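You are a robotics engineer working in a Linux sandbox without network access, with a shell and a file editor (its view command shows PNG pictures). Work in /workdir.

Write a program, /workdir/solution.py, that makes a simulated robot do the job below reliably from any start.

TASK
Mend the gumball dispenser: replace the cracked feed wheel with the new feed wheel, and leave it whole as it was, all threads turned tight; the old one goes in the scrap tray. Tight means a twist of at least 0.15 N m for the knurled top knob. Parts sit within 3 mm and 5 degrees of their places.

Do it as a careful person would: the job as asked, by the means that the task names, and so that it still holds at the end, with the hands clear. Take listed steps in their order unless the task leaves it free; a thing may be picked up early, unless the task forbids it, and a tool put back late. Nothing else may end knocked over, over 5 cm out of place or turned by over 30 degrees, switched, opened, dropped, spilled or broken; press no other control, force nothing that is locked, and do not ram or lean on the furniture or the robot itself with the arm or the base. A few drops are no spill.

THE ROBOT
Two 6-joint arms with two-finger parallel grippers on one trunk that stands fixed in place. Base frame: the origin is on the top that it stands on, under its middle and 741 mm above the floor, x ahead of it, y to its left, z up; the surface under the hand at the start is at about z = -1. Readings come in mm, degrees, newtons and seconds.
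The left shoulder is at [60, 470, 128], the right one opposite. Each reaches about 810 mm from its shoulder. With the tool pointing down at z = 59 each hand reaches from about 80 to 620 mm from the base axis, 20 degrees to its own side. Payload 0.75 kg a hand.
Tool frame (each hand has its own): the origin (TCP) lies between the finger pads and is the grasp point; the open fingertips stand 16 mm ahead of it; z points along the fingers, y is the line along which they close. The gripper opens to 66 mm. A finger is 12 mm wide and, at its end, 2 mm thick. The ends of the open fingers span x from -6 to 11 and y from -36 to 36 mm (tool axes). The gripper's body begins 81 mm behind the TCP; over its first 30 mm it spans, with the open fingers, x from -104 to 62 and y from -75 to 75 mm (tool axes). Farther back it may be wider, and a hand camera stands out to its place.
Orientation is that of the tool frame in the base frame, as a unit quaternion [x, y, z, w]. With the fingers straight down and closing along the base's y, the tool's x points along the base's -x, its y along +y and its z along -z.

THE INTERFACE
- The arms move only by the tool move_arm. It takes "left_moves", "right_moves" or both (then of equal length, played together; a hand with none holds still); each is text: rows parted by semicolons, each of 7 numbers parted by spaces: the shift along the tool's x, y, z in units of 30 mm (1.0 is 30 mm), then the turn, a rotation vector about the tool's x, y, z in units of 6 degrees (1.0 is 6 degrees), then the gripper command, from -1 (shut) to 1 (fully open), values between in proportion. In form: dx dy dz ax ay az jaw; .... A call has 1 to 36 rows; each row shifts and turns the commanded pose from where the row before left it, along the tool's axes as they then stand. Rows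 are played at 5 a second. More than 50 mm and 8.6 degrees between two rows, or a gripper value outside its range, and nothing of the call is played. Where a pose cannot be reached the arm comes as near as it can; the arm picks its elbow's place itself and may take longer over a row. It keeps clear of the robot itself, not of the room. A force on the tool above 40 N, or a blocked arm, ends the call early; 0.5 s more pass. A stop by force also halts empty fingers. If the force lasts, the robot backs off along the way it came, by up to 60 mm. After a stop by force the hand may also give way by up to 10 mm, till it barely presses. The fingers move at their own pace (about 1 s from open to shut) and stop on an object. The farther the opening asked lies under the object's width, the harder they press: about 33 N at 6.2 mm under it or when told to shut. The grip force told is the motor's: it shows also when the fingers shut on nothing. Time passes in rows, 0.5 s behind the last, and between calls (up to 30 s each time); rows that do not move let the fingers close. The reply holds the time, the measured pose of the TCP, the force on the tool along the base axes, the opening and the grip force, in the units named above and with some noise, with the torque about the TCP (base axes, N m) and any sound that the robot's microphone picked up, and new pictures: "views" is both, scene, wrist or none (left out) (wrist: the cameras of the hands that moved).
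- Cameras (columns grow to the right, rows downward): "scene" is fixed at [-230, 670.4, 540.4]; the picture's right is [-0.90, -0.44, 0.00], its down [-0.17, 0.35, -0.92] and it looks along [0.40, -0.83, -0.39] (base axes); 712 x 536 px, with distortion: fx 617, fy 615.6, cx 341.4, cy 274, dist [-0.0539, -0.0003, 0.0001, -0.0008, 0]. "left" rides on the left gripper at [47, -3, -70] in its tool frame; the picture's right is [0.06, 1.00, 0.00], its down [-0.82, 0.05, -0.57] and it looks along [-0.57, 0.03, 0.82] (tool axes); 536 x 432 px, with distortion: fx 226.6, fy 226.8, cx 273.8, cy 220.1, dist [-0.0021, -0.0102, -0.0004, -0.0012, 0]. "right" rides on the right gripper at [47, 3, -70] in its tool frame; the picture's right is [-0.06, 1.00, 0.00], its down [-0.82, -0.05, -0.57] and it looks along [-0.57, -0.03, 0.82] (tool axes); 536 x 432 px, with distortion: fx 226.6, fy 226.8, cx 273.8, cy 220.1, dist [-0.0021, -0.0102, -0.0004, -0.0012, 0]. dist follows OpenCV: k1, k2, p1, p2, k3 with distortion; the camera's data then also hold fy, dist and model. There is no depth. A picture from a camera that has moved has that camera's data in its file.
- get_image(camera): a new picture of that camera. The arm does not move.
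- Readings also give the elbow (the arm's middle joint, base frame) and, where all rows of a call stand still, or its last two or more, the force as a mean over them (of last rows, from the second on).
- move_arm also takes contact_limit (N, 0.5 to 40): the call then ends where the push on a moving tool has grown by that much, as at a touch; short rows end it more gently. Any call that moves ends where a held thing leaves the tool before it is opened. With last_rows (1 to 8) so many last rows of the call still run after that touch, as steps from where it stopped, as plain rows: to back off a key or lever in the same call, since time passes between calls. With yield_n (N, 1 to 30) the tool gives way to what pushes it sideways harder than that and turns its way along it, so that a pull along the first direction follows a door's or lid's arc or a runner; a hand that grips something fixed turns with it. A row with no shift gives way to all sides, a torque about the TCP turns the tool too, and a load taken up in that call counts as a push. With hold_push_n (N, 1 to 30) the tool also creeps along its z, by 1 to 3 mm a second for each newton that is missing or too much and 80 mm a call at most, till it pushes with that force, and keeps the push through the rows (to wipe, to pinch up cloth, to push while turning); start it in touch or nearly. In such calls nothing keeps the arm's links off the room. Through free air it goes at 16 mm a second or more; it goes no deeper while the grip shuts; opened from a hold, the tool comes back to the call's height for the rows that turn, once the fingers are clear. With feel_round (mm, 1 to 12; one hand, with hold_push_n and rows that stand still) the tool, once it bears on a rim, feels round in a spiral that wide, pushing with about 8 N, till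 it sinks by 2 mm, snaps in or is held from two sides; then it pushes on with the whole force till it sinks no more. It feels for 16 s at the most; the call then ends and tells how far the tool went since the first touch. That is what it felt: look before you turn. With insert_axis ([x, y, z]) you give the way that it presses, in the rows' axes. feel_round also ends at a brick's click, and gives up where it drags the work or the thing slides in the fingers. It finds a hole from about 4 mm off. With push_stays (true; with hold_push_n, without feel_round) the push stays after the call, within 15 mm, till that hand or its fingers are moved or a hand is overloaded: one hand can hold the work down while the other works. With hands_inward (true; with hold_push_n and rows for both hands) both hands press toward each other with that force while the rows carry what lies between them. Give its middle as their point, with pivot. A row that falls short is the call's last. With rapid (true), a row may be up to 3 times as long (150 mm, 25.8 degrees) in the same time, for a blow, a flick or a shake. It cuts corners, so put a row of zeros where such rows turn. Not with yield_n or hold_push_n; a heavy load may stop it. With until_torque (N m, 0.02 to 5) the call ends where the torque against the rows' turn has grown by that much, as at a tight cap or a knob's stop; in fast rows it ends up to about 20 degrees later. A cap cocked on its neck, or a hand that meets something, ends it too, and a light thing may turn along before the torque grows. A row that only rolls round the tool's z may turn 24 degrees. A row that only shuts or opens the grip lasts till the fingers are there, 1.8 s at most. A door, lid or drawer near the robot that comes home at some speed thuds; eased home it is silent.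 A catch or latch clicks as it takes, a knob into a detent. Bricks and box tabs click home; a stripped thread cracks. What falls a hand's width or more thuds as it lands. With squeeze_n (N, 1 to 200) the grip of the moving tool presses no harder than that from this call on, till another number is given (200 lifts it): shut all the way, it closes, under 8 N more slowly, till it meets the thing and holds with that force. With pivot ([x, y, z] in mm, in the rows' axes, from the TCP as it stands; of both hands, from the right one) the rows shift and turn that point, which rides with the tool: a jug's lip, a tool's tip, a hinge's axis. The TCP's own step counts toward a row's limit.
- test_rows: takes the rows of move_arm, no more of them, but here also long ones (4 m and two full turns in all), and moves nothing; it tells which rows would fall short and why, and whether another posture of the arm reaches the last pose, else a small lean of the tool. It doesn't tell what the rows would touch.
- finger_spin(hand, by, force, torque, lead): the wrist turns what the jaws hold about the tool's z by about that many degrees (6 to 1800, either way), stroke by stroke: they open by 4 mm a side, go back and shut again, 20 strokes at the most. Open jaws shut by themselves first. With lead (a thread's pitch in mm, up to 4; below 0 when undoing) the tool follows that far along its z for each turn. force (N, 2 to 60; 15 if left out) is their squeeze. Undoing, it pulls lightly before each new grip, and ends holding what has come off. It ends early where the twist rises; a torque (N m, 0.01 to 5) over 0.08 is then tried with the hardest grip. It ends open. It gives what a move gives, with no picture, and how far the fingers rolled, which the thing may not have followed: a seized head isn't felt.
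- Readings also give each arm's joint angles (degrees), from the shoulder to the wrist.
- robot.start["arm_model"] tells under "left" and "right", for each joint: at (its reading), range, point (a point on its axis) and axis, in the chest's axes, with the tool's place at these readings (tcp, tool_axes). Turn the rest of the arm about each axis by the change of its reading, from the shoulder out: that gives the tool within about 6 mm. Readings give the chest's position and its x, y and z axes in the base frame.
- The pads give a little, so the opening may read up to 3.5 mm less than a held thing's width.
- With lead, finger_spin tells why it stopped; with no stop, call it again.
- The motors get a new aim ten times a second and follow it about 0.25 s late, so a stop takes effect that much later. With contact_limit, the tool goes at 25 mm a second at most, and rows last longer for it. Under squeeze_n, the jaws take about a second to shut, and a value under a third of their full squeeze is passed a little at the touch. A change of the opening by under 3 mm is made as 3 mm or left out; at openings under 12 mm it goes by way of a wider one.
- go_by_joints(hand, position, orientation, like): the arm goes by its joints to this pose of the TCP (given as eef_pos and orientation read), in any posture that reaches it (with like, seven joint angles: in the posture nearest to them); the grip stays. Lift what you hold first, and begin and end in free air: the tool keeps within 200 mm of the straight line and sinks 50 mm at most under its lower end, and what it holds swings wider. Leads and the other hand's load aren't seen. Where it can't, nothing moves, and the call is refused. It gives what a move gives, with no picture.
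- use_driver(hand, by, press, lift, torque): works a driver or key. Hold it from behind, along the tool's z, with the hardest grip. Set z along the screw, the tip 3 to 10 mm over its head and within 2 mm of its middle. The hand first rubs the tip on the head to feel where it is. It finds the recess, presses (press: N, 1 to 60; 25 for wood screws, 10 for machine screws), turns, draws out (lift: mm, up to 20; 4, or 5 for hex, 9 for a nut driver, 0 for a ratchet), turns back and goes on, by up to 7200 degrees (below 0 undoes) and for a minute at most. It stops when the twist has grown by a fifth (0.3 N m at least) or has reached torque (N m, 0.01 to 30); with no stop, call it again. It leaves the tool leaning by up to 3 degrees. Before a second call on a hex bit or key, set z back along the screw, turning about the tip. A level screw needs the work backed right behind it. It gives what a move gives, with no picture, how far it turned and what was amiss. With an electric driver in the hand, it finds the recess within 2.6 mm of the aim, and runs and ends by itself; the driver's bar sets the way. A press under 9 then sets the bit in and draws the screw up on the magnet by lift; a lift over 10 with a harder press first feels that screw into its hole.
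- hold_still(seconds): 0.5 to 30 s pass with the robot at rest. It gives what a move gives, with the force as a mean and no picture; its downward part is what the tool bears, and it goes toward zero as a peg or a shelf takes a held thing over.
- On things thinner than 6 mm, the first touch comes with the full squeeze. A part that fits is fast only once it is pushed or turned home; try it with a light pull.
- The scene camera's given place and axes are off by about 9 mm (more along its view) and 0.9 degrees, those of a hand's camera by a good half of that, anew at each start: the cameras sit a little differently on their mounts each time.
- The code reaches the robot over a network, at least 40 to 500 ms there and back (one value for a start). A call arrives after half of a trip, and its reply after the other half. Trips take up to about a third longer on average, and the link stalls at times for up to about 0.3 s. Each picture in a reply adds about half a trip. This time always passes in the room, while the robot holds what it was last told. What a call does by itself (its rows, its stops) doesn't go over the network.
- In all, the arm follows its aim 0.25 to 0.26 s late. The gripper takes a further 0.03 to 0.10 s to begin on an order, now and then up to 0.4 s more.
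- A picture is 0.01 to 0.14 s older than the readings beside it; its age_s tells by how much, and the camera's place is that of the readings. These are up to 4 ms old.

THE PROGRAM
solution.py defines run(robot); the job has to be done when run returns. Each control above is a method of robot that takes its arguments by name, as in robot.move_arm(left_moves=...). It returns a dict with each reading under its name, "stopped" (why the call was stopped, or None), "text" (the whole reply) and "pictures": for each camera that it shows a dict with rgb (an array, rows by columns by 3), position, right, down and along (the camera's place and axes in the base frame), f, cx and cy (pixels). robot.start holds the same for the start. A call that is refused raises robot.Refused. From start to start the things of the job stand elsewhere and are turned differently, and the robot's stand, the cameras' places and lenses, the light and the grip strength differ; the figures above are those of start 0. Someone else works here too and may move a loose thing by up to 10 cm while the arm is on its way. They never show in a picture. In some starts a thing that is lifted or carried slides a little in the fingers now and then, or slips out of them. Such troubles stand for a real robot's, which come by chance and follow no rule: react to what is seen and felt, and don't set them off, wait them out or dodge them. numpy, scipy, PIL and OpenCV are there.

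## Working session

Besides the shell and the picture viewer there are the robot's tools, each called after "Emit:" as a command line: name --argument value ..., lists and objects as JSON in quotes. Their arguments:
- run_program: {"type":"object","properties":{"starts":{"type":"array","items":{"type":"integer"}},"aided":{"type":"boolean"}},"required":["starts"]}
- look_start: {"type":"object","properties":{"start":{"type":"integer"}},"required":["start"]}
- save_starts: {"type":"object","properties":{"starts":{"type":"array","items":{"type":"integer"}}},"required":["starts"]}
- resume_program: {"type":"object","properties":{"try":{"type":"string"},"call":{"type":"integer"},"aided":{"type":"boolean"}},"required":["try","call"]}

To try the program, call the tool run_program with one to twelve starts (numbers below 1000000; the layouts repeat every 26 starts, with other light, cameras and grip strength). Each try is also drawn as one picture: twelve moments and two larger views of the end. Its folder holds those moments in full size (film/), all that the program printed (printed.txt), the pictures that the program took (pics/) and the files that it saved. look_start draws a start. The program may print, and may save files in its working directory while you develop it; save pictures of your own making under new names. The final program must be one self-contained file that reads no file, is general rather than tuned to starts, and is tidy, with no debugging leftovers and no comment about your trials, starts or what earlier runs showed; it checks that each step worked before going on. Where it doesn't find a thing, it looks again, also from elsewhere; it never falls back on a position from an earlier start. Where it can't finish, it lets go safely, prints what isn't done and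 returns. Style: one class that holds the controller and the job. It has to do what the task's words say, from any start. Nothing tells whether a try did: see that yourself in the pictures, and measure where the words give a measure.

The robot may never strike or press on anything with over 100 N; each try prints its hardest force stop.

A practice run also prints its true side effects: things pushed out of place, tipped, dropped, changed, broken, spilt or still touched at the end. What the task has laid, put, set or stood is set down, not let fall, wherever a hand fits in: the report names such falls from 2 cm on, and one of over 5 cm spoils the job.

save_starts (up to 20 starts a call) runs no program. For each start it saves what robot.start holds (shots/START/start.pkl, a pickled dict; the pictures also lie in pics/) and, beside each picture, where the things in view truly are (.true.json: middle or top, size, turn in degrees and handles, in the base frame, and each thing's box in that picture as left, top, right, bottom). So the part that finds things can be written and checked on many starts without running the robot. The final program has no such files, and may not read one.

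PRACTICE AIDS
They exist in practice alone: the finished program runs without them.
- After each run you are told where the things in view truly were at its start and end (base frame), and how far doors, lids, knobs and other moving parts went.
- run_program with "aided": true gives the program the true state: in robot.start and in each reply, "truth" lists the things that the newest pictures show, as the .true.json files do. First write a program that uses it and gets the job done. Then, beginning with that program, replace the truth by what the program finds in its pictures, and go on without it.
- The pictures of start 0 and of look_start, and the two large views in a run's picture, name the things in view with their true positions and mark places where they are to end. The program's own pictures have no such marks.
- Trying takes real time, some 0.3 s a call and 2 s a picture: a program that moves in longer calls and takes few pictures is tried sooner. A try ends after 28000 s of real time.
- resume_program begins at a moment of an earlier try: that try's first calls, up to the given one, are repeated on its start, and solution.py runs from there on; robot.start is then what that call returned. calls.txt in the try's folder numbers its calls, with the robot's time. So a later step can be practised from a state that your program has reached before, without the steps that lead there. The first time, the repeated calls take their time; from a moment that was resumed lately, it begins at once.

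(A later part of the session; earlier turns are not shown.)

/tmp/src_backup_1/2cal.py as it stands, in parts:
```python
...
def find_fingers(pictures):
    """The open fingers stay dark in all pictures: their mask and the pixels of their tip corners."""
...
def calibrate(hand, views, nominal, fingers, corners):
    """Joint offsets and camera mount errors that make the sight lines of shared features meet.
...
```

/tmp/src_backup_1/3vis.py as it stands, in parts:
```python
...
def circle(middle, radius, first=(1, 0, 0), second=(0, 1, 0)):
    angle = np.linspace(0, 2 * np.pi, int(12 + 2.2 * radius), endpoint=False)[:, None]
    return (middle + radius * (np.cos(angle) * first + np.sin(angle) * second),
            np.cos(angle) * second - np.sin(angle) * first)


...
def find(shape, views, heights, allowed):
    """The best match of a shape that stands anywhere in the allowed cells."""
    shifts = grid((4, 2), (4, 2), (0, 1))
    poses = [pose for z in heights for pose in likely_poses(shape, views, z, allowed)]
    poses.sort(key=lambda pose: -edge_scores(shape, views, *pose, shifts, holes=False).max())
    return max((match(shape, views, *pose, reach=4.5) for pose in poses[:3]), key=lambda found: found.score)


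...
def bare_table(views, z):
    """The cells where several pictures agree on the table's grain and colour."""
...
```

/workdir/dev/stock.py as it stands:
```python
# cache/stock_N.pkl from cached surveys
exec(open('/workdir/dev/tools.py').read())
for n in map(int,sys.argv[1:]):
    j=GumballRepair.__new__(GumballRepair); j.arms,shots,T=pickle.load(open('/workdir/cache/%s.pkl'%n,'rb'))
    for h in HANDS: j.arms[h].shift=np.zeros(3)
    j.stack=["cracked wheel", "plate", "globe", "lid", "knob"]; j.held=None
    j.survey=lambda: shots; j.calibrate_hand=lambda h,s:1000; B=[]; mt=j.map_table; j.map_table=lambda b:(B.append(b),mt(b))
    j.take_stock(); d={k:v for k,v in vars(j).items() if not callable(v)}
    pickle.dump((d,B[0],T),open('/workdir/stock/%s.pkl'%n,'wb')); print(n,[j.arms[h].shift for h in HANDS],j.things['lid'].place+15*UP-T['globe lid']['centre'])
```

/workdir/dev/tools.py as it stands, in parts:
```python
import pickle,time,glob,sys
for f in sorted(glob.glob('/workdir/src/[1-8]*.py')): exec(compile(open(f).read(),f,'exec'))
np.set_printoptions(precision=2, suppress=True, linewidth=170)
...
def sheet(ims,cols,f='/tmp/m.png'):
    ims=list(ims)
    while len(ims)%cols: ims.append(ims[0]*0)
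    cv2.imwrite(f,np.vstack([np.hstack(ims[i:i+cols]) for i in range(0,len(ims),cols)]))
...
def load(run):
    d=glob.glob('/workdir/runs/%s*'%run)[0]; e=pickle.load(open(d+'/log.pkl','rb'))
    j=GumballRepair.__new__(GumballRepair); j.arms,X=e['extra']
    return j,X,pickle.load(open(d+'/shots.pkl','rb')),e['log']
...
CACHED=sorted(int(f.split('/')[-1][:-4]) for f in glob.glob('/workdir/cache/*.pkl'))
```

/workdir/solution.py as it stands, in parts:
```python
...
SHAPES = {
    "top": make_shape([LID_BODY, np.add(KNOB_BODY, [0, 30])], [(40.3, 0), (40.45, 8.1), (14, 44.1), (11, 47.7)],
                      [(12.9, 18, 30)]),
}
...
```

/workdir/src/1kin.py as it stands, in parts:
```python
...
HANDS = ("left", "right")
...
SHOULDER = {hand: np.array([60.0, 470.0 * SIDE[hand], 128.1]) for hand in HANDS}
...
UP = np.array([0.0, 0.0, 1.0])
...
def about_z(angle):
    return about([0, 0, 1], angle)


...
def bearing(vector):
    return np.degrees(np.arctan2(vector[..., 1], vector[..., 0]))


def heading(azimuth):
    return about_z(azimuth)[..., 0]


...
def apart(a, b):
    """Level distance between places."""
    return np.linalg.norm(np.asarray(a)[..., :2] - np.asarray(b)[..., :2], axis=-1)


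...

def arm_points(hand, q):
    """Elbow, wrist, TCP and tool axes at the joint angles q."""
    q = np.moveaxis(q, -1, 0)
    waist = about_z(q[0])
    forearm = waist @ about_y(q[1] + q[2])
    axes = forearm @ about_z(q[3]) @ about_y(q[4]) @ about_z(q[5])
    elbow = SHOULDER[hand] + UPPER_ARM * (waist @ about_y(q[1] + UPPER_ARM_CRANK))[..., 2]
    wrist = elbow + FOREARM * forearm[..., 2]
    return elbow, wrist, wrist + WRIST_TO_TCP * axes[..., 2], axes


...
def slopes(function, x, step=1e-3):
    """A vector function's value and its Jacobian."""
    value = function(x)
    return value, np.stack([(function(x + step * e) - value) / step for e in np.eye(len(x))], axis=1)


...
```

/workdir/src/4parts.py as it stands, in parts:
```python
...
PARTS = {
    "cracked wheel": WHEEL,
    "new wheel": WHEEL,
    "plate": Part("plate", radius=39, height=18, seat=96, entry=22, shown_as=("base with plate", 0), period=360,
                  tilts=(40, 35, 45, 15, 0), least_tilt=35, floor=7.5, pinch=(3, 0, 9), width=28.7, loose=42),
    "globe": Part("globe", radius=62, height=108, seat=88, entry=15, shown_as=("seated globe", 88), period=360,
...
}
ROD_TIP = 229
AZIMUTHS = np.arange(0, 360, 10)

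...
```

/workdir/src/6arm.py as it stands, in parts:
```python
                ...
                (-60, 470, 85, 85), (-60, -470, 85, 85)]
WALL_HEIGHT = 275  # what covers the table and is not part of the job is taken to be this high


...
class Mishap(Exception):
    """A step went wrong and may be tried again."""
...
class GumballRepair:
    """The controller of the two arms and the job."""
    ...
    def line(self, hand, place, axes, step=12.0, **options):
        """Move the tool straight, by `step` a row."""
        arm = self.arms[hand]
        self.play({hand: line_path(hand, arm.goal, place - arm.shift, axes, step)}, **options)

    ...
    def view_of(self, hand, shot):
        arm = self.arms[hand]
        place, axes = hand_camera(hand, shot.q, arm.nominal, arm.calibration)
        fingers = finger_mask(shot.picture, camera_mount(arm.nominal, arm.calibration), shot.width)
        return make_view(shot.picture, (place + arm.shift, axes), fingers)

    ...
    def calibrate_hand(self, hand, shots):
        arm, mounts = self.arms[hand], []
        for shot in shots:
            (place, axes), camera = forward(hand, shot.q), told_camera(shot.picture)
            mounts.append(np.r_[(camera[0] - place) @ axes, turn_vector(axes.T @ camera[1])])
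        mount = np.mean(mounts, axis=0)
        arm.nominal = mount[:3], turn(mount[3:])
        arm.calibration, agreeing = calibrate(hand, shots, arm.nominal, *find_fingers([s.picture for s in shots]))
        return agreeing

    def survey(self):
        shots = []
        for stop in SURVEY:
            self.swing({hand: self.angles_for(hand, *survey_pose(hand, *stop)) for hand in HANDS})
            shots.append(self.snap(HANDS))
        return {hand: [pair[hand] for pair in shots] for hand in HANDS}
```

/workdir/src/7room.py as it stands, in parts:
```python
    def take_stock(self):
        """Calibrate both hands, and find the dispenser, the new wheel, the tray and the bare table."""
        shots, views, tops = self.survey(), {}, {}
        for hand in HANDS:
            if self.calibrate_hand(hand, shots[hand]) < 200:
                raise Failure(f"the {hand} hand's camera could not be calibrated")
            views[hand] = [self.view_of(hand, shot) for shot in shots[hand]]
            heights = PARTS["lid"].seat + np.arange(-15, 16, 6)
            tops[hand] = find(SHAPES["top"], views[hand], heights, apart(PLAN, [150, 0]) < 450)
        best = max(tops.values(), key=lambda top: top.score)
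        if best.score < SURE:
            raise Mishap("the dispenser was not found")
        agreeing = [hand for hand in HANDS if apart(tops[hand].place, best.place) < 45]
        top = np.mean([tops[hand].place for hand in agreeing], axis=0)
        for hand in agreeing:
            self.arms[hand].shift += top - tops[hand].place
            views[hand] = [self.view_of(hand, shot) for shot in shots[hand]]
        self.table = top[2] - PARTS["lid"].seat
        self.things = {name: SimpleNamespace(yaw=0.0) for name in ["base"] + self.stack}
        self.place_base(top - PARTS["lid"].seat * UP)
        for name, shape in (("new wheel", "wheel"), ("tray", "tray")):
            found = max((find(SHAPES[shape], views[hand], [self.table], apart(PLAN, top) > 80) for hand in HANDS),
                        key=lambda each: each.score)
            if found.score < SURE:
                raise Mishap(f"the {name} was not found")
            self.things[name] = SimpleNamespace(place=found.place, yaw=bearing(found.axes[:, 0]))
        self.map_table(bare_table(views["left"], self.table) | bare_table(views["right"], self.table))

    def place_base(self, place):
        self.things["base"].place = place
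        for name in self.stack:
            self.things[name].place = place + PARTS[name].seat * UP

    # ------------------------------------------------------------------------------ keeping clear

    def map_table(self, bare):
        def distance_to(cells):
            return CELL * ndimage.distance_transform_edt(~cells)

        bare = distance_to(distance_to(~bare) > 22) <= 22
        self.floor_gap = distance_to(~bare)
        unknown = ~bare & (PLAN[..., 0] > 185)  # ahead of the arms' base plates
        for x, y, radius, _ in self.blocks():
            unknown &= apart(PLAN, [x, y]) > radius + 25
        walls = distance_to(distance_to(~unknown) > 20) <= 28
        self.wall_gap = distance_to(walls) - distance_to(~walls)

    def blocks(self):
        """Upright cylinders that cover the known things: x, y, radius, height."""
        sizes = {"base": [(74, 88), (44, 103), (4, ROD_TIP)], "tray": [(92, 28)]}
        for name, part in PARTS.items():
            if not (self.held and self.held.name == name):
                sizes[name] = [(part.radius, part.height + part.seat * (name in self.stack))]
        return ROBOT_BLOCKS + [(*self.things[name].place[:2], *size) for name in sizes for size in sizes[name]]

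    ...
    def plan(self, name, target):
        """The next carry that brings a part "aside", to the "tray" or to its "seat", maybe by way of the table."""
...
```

```bash
cd /workdir && python3 - <<'E'
s=open('dev/tools.py').read()
s=s.replace("for f in sorted(glob.glob('/workdir/src/[1-8]*.py')): exec(compile(open(f).read(),f,'exec'))","_t=''.join(open(f).read() for f in sorted(glob.glob('/workdir/src/[1-8]*.py'))); open('/tmp/all.py','w').write(_t); exec(compile(_t,'/tmp/all.py','exec'))")
open('dev/tools.py','w').write(s)
s=open('src/6arm.py').read()
s=s.replace('''WALL_HEIGHT = 275  # what covers the table and is not part of the job is taken to be this high
''','''MAST_LEAN = np.array([-0.35, 0, 0])
# What covers the table and is no part of the job is taken for a card this high that leans away.
WALL_HEIGHT, WALL_LEAN = 275, np.array([0.25, 0, 0])
SURE = 0.4  # the least score at which a shape counts as seen
''')
open('src/6arm.py','w').write(s)
s=open('src/4parts.py').read()
s=s.replace('ROD_TIP = 229\n','ROD_TIP, ROD_GAP = 229, 16  # height of the rod, and the room that a carried part keeps over it\nTRAY_FLOOR = 4\n')
open('src/4parts.py','w').write(s)
E
(python3 dev/stock.py 27 28 29 30 31 33 & python3 dev/stock.py 34 37 39 40 42 46; wait)
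cat > dev/t15.py <<'E'
exec(open('dev/tools.py').read())
ims=[]
for n in (list(map(int,sys.argv[1:])) or CACHED):
    d,B,T=pickle.load(open('stock/%d.pkl'%n,'rb')); j=GumballRepair.__new__(GumballRepair); vars(j).update(d); j.map_table(B); t0=time.time()
    im=np.zeros(B.shape+(3,),np.uint8); im[j.floor_gap>0]=110; im[j.wall_gap<0]+=np.array([90,0,0],np.uint8); im=np.ascontiguousarray(im[::-1,::-1])
    px=lambda P:(np.array(B.shape)-1-(np.asarray(P)[...,:2]-PLAN[0,0,:2])/CELL)[...,::-1].astype(np.int32)
    for k,t in T.items():
        c=np.array(t['centre']); P=c+np.array([[1,1,0],[1,-1,0],[-1,-1,0],[-1,1,0]])*t['size']/2@about_z(t['yaw']).T
        cv2.polylines(im,[px(P)],True,(0,0,255))
    for k in ['base']+j.stack: j.things[k].yaw=T['globe lid']['yaw']-90
    o=[n]
    for name,target in [(k,'aside') for k in ('knob','lid','globe','plate')]+[('cracked wheel','tray')]+[(k,'seat') for k in ('new wheel','plate','globe','lid','knob')]:
        for _ in range(4):
            try: m=j.plan(name,target)
            except Failure as f: o.append(str(f)); break
            th=j.things[name]; az2=m.azimuth+m.yaw-th.yaw
            o.append('%s>%s %s t%d %.1f|'%(name[:3],m.target[0],m.hand[0],m.tilt,m.cost))
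            if target!='seat' or name=='new wheel':
                col=(0,255,0) if m.hand=='left' else (0,255,255); cv2.circle(im,tuple(px(m.place)),int(PARTS[name].radius/2),col); cv2.putText(im,name[:3],tuple(px(m.place)),0,.45,(255,255,255))
                cv2.line(im,tuple(px(m.place)),tuple(px(m.place-70*heading(az2))),col); cv2.line(im,tuple(px(th.place)),tuple(px(th.place-70*heading(m.azimuth))),col)
            if name in j.stack: j.stack.remove(name)
            th.place,th.yaw=m.place,m.yaw
            if m.target=='seat': j.stack.append(name)
            if m.target==target: break
    print(*o,round(time.time()-t0)); cv2.putText(im,str(n),(5,25),0,.8,(255,255,255),2); ims.append(im)
sheet(ims,3)
E
python3 dev/t15.py
```

```text
34 [array([-7.91,  1.86,  1.07]), array([ 7.91, -1.86, -1.07])] [-8.53  1.14 -0.16]
37 [array([-7.47,  2.82, -0.03]), array([ 7.47, -2.82,  0.03])] [-4.37  0.69 -1.83]
39 [array([5.32, 6.18, 0.41]), array([-5.32, -6.18, -0.41])] [-6.86 -2.77 -1.66]
40 [array([ 4.01, -1.69,  1.83]), array([-4.01,  1.69, -1.83])] [ 3.81 -2.29  0.06]
42 [array([-3.93,  2.75,  0.39]), array([ 3.93, -2.75, -0.39])] [-4.4   0.2  -0.28]
46 [array([1.46, 0.1 , 1.07]), array([-1.46, -0.1 , -1.07])] [-1.27 -1.66 -0.11]
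27 [array([-1.31, -0.87,  1.16]), array([ 1.31,  0.87, -1.16])] [ 6.47 -0.17  1.16]
28 [array([-6.66, -5.3 ,  0.37]), array([ 6.66,  5.3 , -0.37])] [4.82 3.12 1.79]
29 [array([12.12,  3.81,  1.66]), array([-12.12,  -3.81,  -1.66])] [-3.2  -4.53 -0.38]
30 [array([ 1.9 , -4.77, -1.55]), array([-1.9 ,  4.77,  1.55])] [ 2.36 -1.36  1.71]
31 [array([ 0.41, -3.78, -2.  ]), array([-0.41,  3.78,  2.  ])] [ 5.89 -2.86  1.8 ]
33 [array([10.62,  3.68,  1.17]), array([-10.62,  -3.68,  -1.17])] [-1.95 -4.96 -0.81]
27 kno>a r t0 3.2| lid>a r t10 4.7| glo>a r t20 5.4| pla>a l t40 6.0| cra>t l t40 4.4| new>s r t40 2.3| pla>s l t40 4.1| glo>s r t20 3.7| lid>s r t10 1.3| kno>s r t0 1.4| 8
28 kno>a r t0 4.6| lid>a l t30 7.5| glo>a r t30 10.6| pla>a l t40 7.9| cra>t l t40 4.1| new>s r t35 4.0| pla>s l t40 4.7| glo>s r t30 6.3| lid>s l t30 5.2| kno>s r t0 2.2| 5
29 kno>a r t0 4.5| lid>a r t10 5.9| glo>a r t20 10.6| pla>a r t40 9.0| cra>t r t40 5.8| new>s r t35 2.9| pla>s r t40 1.9| glo>s r t20 4.2| lid>s r t10 3.3| kno>s r t0 3.0| 5
30 kno>a r t0 4.4| lid>a l t10 5.8| glo>a l t30 8.3| pla>a r t40 6.1| cra>t l t40 3.5| new>s r t40 3.2| pla>s r t40 2.8| glo>s l t30 5.1| lid>s l t10 3.0| kno>s r t0 2.3| 6
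31 kno>a r t4 5.3| lid>a r t10 5.6| glo>a r t30 10.0| pla>a l t40 5.6| cra>t l t40 3.6| new>s r t40 3.2| pla>s l t40 3.6| glo>s r t30 7.0| lid>s r t10 2.6| kno>s r t4 3.3| 7
33 kno>a l t0 4.6| lid>a l t10 5.6| glo>a r t20 8.4| pla>a r t40 7.4| cra>t l t40 2.9| new>s r t40 3.2| pla>s r t40 3.2| glo>s r t20 5.3| lid>s l t10 3.8| kno>s l t0 2.6| 6
34 kno>a r t0 5.4| lid>a l t20 5.7| glo>a l t30 8.1| pla>a l t40 6.9| cra>t l t40 3.4| new>s r t40 2.9| pla>s l t40 3.5| glo>s l t30 5.2| lid>s l t20 3.2| kno>s r t0 3.5| 5
37 kno>a l t0 2.7| lid>a l t10 3.8| glo>a l t20 5.5| pla>a l t40 5.8| cra>t l t40 2.4| new>s r t40 5.5| pla>s l t40 2.3| glo>s l t20 2.5| lid>s l t10 1.3| kno>s l t0 1.6| 6
39 kno>a r t0 5.0| lid>a l t10 5.4| glo>a r t20 9.1| pla>a l t40 6.9| cra>t l t40 3.1| new>s r t40 3.8| pla>s l t40 3.1| glo>s r t20 4.0| lid>s l t10 3.4| kno>s r t0 2.4| 6
40 kno>a r t0 5.0| lid>a r t10 7.0| glo>a r t20 8.8| pla>a l t40 7.8| cra>t r t40 5.3| new>s r t40 2.4| pla>s l t40 5.1| glo>s r t20 4.6| lid>s r t10 2.4| kno>s r t0 1.6| 7
42 kno>a r t0 4.1| lid>a r t10 5.2| glo>a r t30 9.7| pla>a l t40 6.2| cra>t l t40 4.1| new>s r t40 4.9| pla>s l t40 3.8| glo>s r t30 5.9| lid>s r t10 3.3| kno>s r t0 1.7| 7
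46 kno>a r t0 3.1| lid>a r t10 4.8| glo>a r t20 8.8| pla>a r t40 6.8| cra>t l t40 4.4| new>s r t40 2.1| pla>s r t40 2.3| glo>s r t20 4.0| lid>s r t10 3.0| kno>s r t0 1.3| 7
```

View /tmp/m.png

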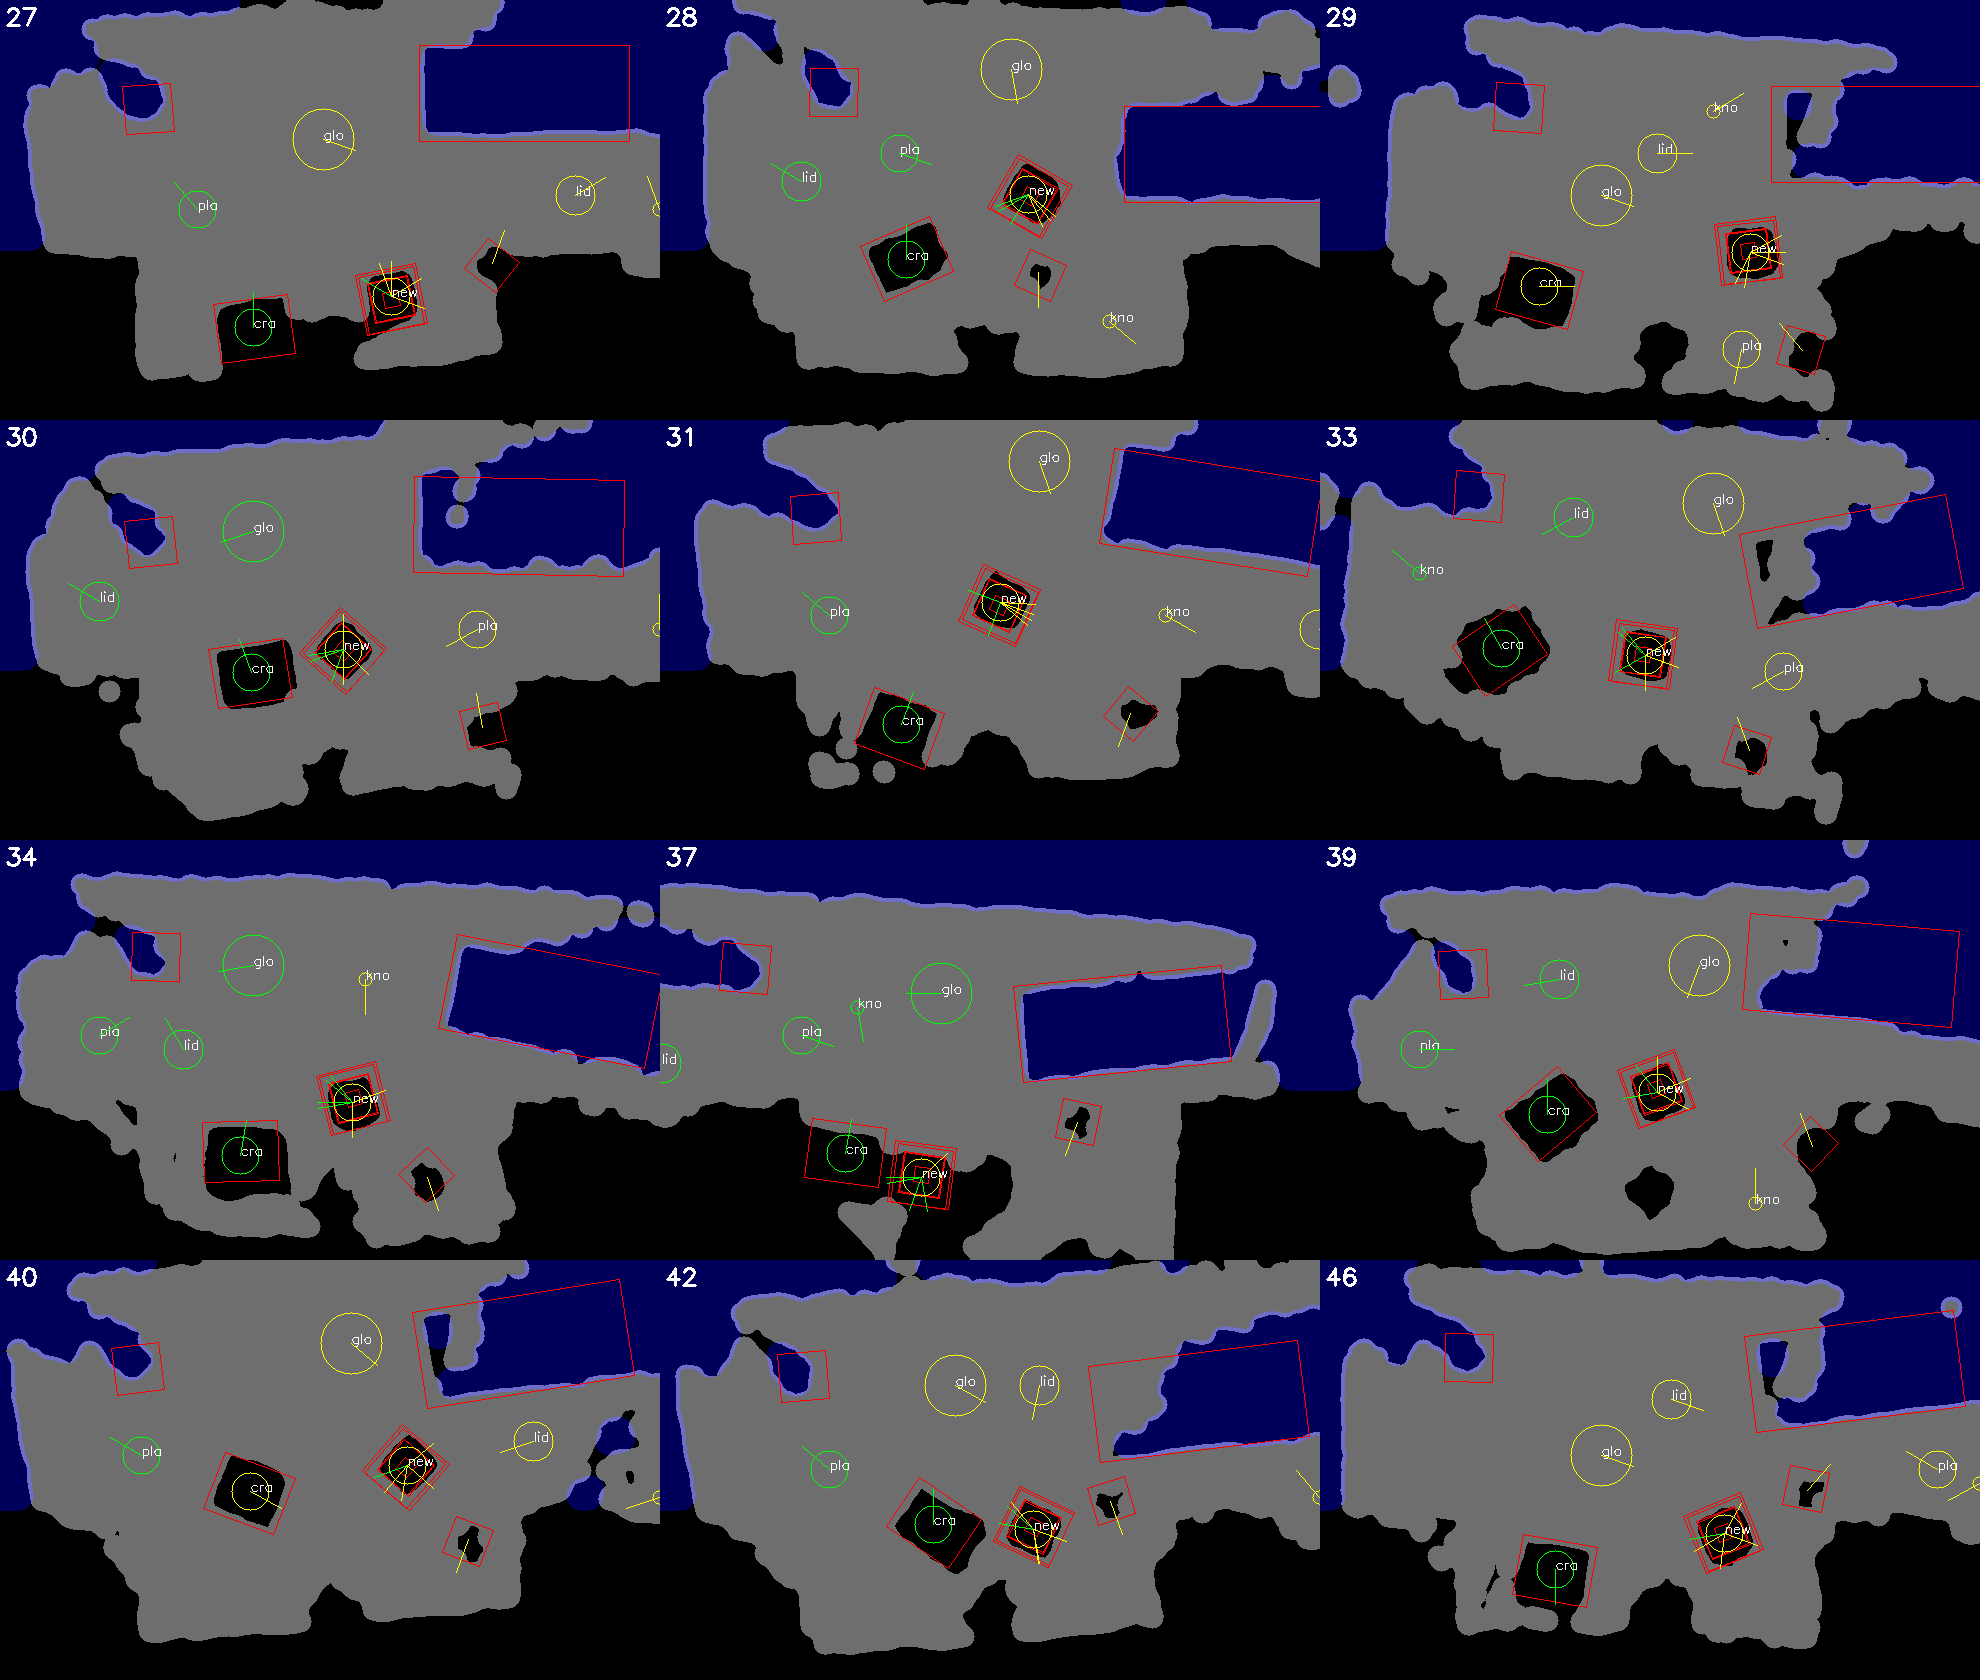

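```bash
cd /workdir && python3 - <<'E'
s=open('src/7room.py').read()
i=s.index('    def place_base')
s='''    def take_stock(self):
        """Calibrate both hands, and find the dispenser, the new wheel, the tray and the bare table."""
        def views(hand):
            return [self.view_of(hand, shot) for shot in shots[hand]]

        def seek(shape, heights, allowed):
            found = {hand: find(SHAPES[shape], views(hand), heights, allowed) for hand in HANDS}
            best = max(found.values(), key=lambda each: each.score)
            if best.score < SURE:
                raise Mishap(f"the {shape} was not found")
            return {hand: found[hand] for hand in sorted(HANDS, key=lambda hand: -found[hand].score)
                    if apart(found[hand].place, best.place) < 45}

        def best_of(found):
            hand, best = next(iter(found.items()))
            arm = self.arms[hand]
            return SimpleNamespace(place=swung(hand, best.place, waists[hand]) + arm.shift,
                                   yaw=bearing(best.axes[:, 0]) + waists[hand])

        shots = self.survey()
        for hand in HANDS:
            self.calibrate_hand(hand, shots[hand])
        rise = PARTS["lid"].seat * UP
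        tops = seek("top", rise[2] + np.arange(-15, 16, 6), apart(PLAN, [150, 0]) < 450)
        base = next(iter(tops.values())).place - rise
        wheels, trays = (seek(shape, [base[2]], apart(PLAN, base) > 80) for shape in ("wheel", "tray"))
        waists = self.align_hands([found for found in (tops, tops, wheels, trays) if len(found) == 2])
        self.things = {name: SimpleNamespace(yaw=0.0) for name in ["base"] + self.stack}
        self.things.update({"new wheel": best_of(wheels), "tray": best_of(trays)})
        self.place_base(best_of(tops).place - rise)
        self.table = self.things["base"].place[2]
        self.map_table(*(bare_table(views(hand), self.table) for hand in HANDS))

    def align_hands(self, sightings):
        """Turn and shift each arm's frame so that both see things at the same places; gives the turns."""
        def misses(changes):
            left, right = ([swung(hand, found[hand].place, change[0]) + change[1:] for found in sightings]
                           for hand, change in zip(HANDS, changes.reshape(2, 4)))
            return np.r_[np.subtract(left, right).ravel() / 2, changes / np.tile([1, 3, 3, 3], 2)]

        miss, jacobian = slopes(misses, np.zeros(8))
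        changes = -np.linalg.lstsq(jacobian, miss, rcond=None)[0].reshape(2, 4)
        for hand, change in zip(HANDS, changes):
            arm = self.arms[hand]
            arm.calibration[0] += change[0]
            arm.goal, arm.shift = arm.goal + [change[0], 0, 0, 0, 0, 0], change[1:]
        return dict(zip(HANDS, changes[:, 0]))

'''+s[i:]
i=s.index('    def map_table'); k=s.index('    def blocks')
s=s[:i]+'''    def map_table(self, left, right):
        """Near a wall only the hand of that side is trusted, as the other one sees in under it."""
        def distance_to(cells):
            return CELL * ndimage.distance_transform_edt(~cells)

        def wide_parts(cells, radius, growth):
            return distance_to(distance_to(~cells) > radius) <= radius + growth

        def walls_round(bare):
            unknown = ~wide_parts(bare, 22, 0) & (PLAN[..., 0] > 185)  # ahead of the arms' base plates
            for x, y, radius, _ in self.blocks():
                unknown &= apart(PLAN, [x, y]) > radius + 25
            return wide_parts(unknown, 20, 12)

        bare = np.where(PLAN[..., 1] > 0, left, right) | (left | right) & (distance_to(walls_round(left | right)) > 140)
        walls = walls_round(bare)
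        self.floor_gap = distance_to(~wide_parts(np.pad(bare[1:-1, 1:-1], 1), 22, -8))
        self.wall_gap = distance_to(walls) - distance_to(~walls)

'''+s[k:]
open('src/7room.py','w').write(s)
s=open('src/1kin.py').read()
s=s.replace('''def arm_points(''','''def swung(hand, place, angle):
    """A place turned about an arm's waist."""
    return SHOULDER[hand] + about_z(angle) @ (place - SHOULDER[hand])


def arm_points(''')
open('src/1kin.py','w').write(s)
s=open('src/6arm.py').read()
s=s.replace('''        arm.calibration, agreeing = calibrate(hand, shots, arm.nominal, *find_fingers([s.picture for s in shots]))
        return agreeing
''','''        calibration, agreeing = calibrate(hand, shots, arm.nominal, *find_fingers([s.picture for s in shots]))
        if agreeing < 200:
            raise Mishap(f"the {hand} hand's camera could not be calibrated")
        arm.goal = arm.goal + (calibration - arm.calibration)[:6]
        arm.calibration, arm.shift = calibration, np.zeros(3)
''')
open('src/6arm.py','w').write(s)
s=open('dev/stock.py').read()
s=s.replace("lambda b:(B.append(b),mt(b))","lambda *b:(B.append(b),mt(*b))").replace("print(n,","print(n,[round(j.arms[h].calibration[0],2) for h in HANDS],[j.things[a].place+14*UP-T[b]['centre'] for a,b in (('tray','scrap tray'),('new wheel','new feed wheel'))],")
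open('dev/stock.py','w').write(s)
E
sed -i 's/j.map_table(B)/j.map_table(*B); B=B[0]/' dev/t15.py
(python3 dev/stock.py 27 28 29 30 31 33 & python3 dev/stock.py 34 37 39 40 42 46; wait) | sed 's/array//g; s/np.float64//g'; python3 dev/t15.py | cut -c1-200; python3 -c "
import cv2; i=cv2.imread('/tmp/m.png'); cv2.imwrite('/tmp/m.png',cv2.resize(i,None,fx=.7,fy=.7,interpolation=cv2.INTER_AREA))"
```

```text
27 [(-0.52), (0.5)] [([1.96, 0.64, 0.42]), ([2.07, 0.06, 0.25])] [([-0.02, -0.41,  1.1 ]), ([ 0.02,  0.41, -1.1 ])] [2.36 0.07 1.1 ]
28 [(-1.41), (0.34)] [([-2.56,  1.21,  0.87]), ([-1.78,  1.06,  1.1 ])] [([-0.6 , -1.79,  0.22]), ([ 0.6 ,  1.79, -0.22])] [-3.55  0.94  1.94]
29 [(1.6), (0.57)] [([ 4.43, -1.1 ,  0.14]), ([ 7.57, -2.31, -1.85])] [([1.29, 2.48, 1.82]), ([-1.29, -2.48, -1.82])] [ 4.94 -1.99 -0.54]
30 [(-0.79), (1.12)] [([-4.62,  0.19,  1.07]), ([-5.11, -1.51,  1.87])] [([ 0.21, -1.62, -1.17]), ([-0.21,  1.62,  1.17])] [-4.5  -1.46  1.34]
31 [(-0.62), (0.59)] [([ 4.04,  0.07, -1.42]), ([-1.16, -0.82,  0.7 ])] [([-0.02, -1.08, -0.69]), ([0.02, 1.08, 0.69])] [ 1.75 -2.97  0.49]
33 [(1.69), (0.6)] [([-0.39,  0.46, -2.  ]), ([ 5.23, -4.7 , -0.38])] [([1.29, 2.92, 1.26]), ([-1.29, -2.92, -1.26])] [ 2.33 -2.58 -0.91]
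34 [(-0.41), (-1.3)] [([-2.84, -1.44, -2.55]), ([-6.66,  0.98, -0.57])] [([-0.97,  1.27,  1.25]), ([ 0.97, -1.27, -1.25])] [-5.89 -0.29 -0.33]
37 [(-0.15), (-1.23)] [([ 5.06,  1.01, -1.54]), ([-1.44,  0.37, -2.49])] [([-0.8 ,  2.96, -0.09]), ([ 0.8 , -2.96,  0.09])] [ 2.07  1.78 -1.78]
39 [(1.63), (-0.56)] [([ 2.69,  0.46, -0.38]), ([ 1.29, -2.09, -6.12])] [([0.81, 4.08, 0.24]), ([-0.81, -4.08, -0.24])] [ 2.15 -1.87 -1.49]
40 [(0.31), (0.8)] [([ 2.76, -0.1 ,  0.61]), ([ 4.14, -1.  , -1.52])] [([ 0.61, -0.59,  1.11]), ([-0.61,  0.59, -1.11])] [ 2.83 -0.47  0.78]
42 [(0.03), (-0.96)] [([-0.13,  0.93, -0.94]), ([-0.49, -0.13, -1.6 ])] [([-0.5 ,  1.89,  0.5 ]), ([ 0.5 , -1.89, -0.5 ])] [-1.39 -0.27 -0.39]
46 [(0.15), (0.06)] [([ 2.  , -0.61, -0.81]), ([-2.61, -2.92, -2.42])] [([0.12, 0.06, 1.07]), ([-0.12, -0.06, -1.07])] [-0.3  -1.54 -0.1 ]
27 kno>a r t0 3.9| lid>a r t10 5.0| glo>a r t20 9.5| pla>a r t40 6.8| cra>t l t40 4.4| new>s r t40 2.5| pla>s r t40 2.2| glo>s r t20 4.0| lid>s r t10 3.2| kno>s r t0 1.4| 6
28 kno>a r t0 4.7| lid>a l t30 7.9| glo>a r t20 12.1| pla>a l t40 8.1| cra>t l t40 4.1| new>s r t35 4.2| pla>s l t40 4.6| glo>s r t20 5.3| lid>s l t30 5.2| kno>s r t0 2.2| 4
29 kno>a r t0 5.2| lid>a r t10 6.4| glo>a r t30 11.6| pla>a r t40 9.4| cra>t r t40 5.7| new>s r t35 2.9| pla>s r t40 1.9| glo>s r t30 5.5| lid>s r t10 3.6| kno>s r t0 3.4| 4
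30 kno>a r t0 4.8| lid>a l t10 6.5| glo>a l t30 9.9| pla>a l t40 7.0| cra>t l t40 3.5| new>s r t40 3.3| pla>s l t40 3.3| glo>s l t30 3.8| lid>s l t10 4.4| kno>s r t0 2.3| 4
31 kno>a r t4 5.5| lid>a l t20 6.3| glo>a r t30 12.1| pla>a r t40 7.8| cra>t l t40 3.6| new>s r t40 3.2| pla>s r t40 3.3| glo>s r t30 6.8| lid>s l t20 3.6| kno>s r t4 3.3| 5
33 kno>a l t0 5.4| lid>a l t10 6.9| glo>a l t20 12.1| pla>a l t40 7.8| cra>t l t40 3.0| new>s r t40 3.2| pla>s l t40 3.0| glo>s l t20 2.6| lid>s l t10 4.8| kno>s l t0 3.4| 3
34 kno>a r t0 5.9| lid>a l t20 5.9| glo>a l t30 9.4| pla>a r t40 8.5| cra>t l t40 3.4| new>s r t40 2.8| pla>s r t40 2.8| glo>s l t30 5.3| lid>s l t20 3.3| kno>s r t0 3.9| 4
37 kno>a l t0 2.8| lid>a l t10 5.2| glo>a l t20 9.5| pla>a l t40 7.7| cra>t l t40 2.4| new>s r t40 5.0| pla>s l t40 2.5| glo>s l t20 1.4| lid>s l t10 2.4| kno>s l t0 1.6| 3
39 kno>a r t0 5.2| lid>a l t10 6.1| glo>a r t20 11.3| pla>a l t40 7.5| cra>t l t40 3.1| new>s r t40 3.7| pla>s l t40 3.2| glo>s r t20 4.7| lid>s l t10 3.7| kno>s r t0 2.4| 4
40 kno>a r t0 5.4| lid>a r t10 10.1| glo>a r t30 10.1| pla>a l t40 8.9| cra>t r t40 5.3| new>s r t40 3.2| pla>s l t40 5.2| glo>s r t30 5.9| lid>s r t10 1.6| kno>s r t0 1.9| 5
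42 kno>a r t0 6.0| lid>a l t30 7.5| glo>a r t30 10.9| pla>a l t40 7.7| cra>t l t40 4.1| new>s r t40 5.0| pla>s l t40 3.8| glo>s r t30 5.6| lid>s l t30 4.8| kno>s r t0 3.7| 4
46 kno>a r t0 4.8| lid>a r t10 7.0| glo>a r t20 9.4| pla>a l t40 7.5| cra>t l t40 4.4| new>s r t40 2.4| pla>s l t40 4.5| glo>s r t20 4.0| lid>s r t10 4.2| kno>s r t0 3.0| 5
```

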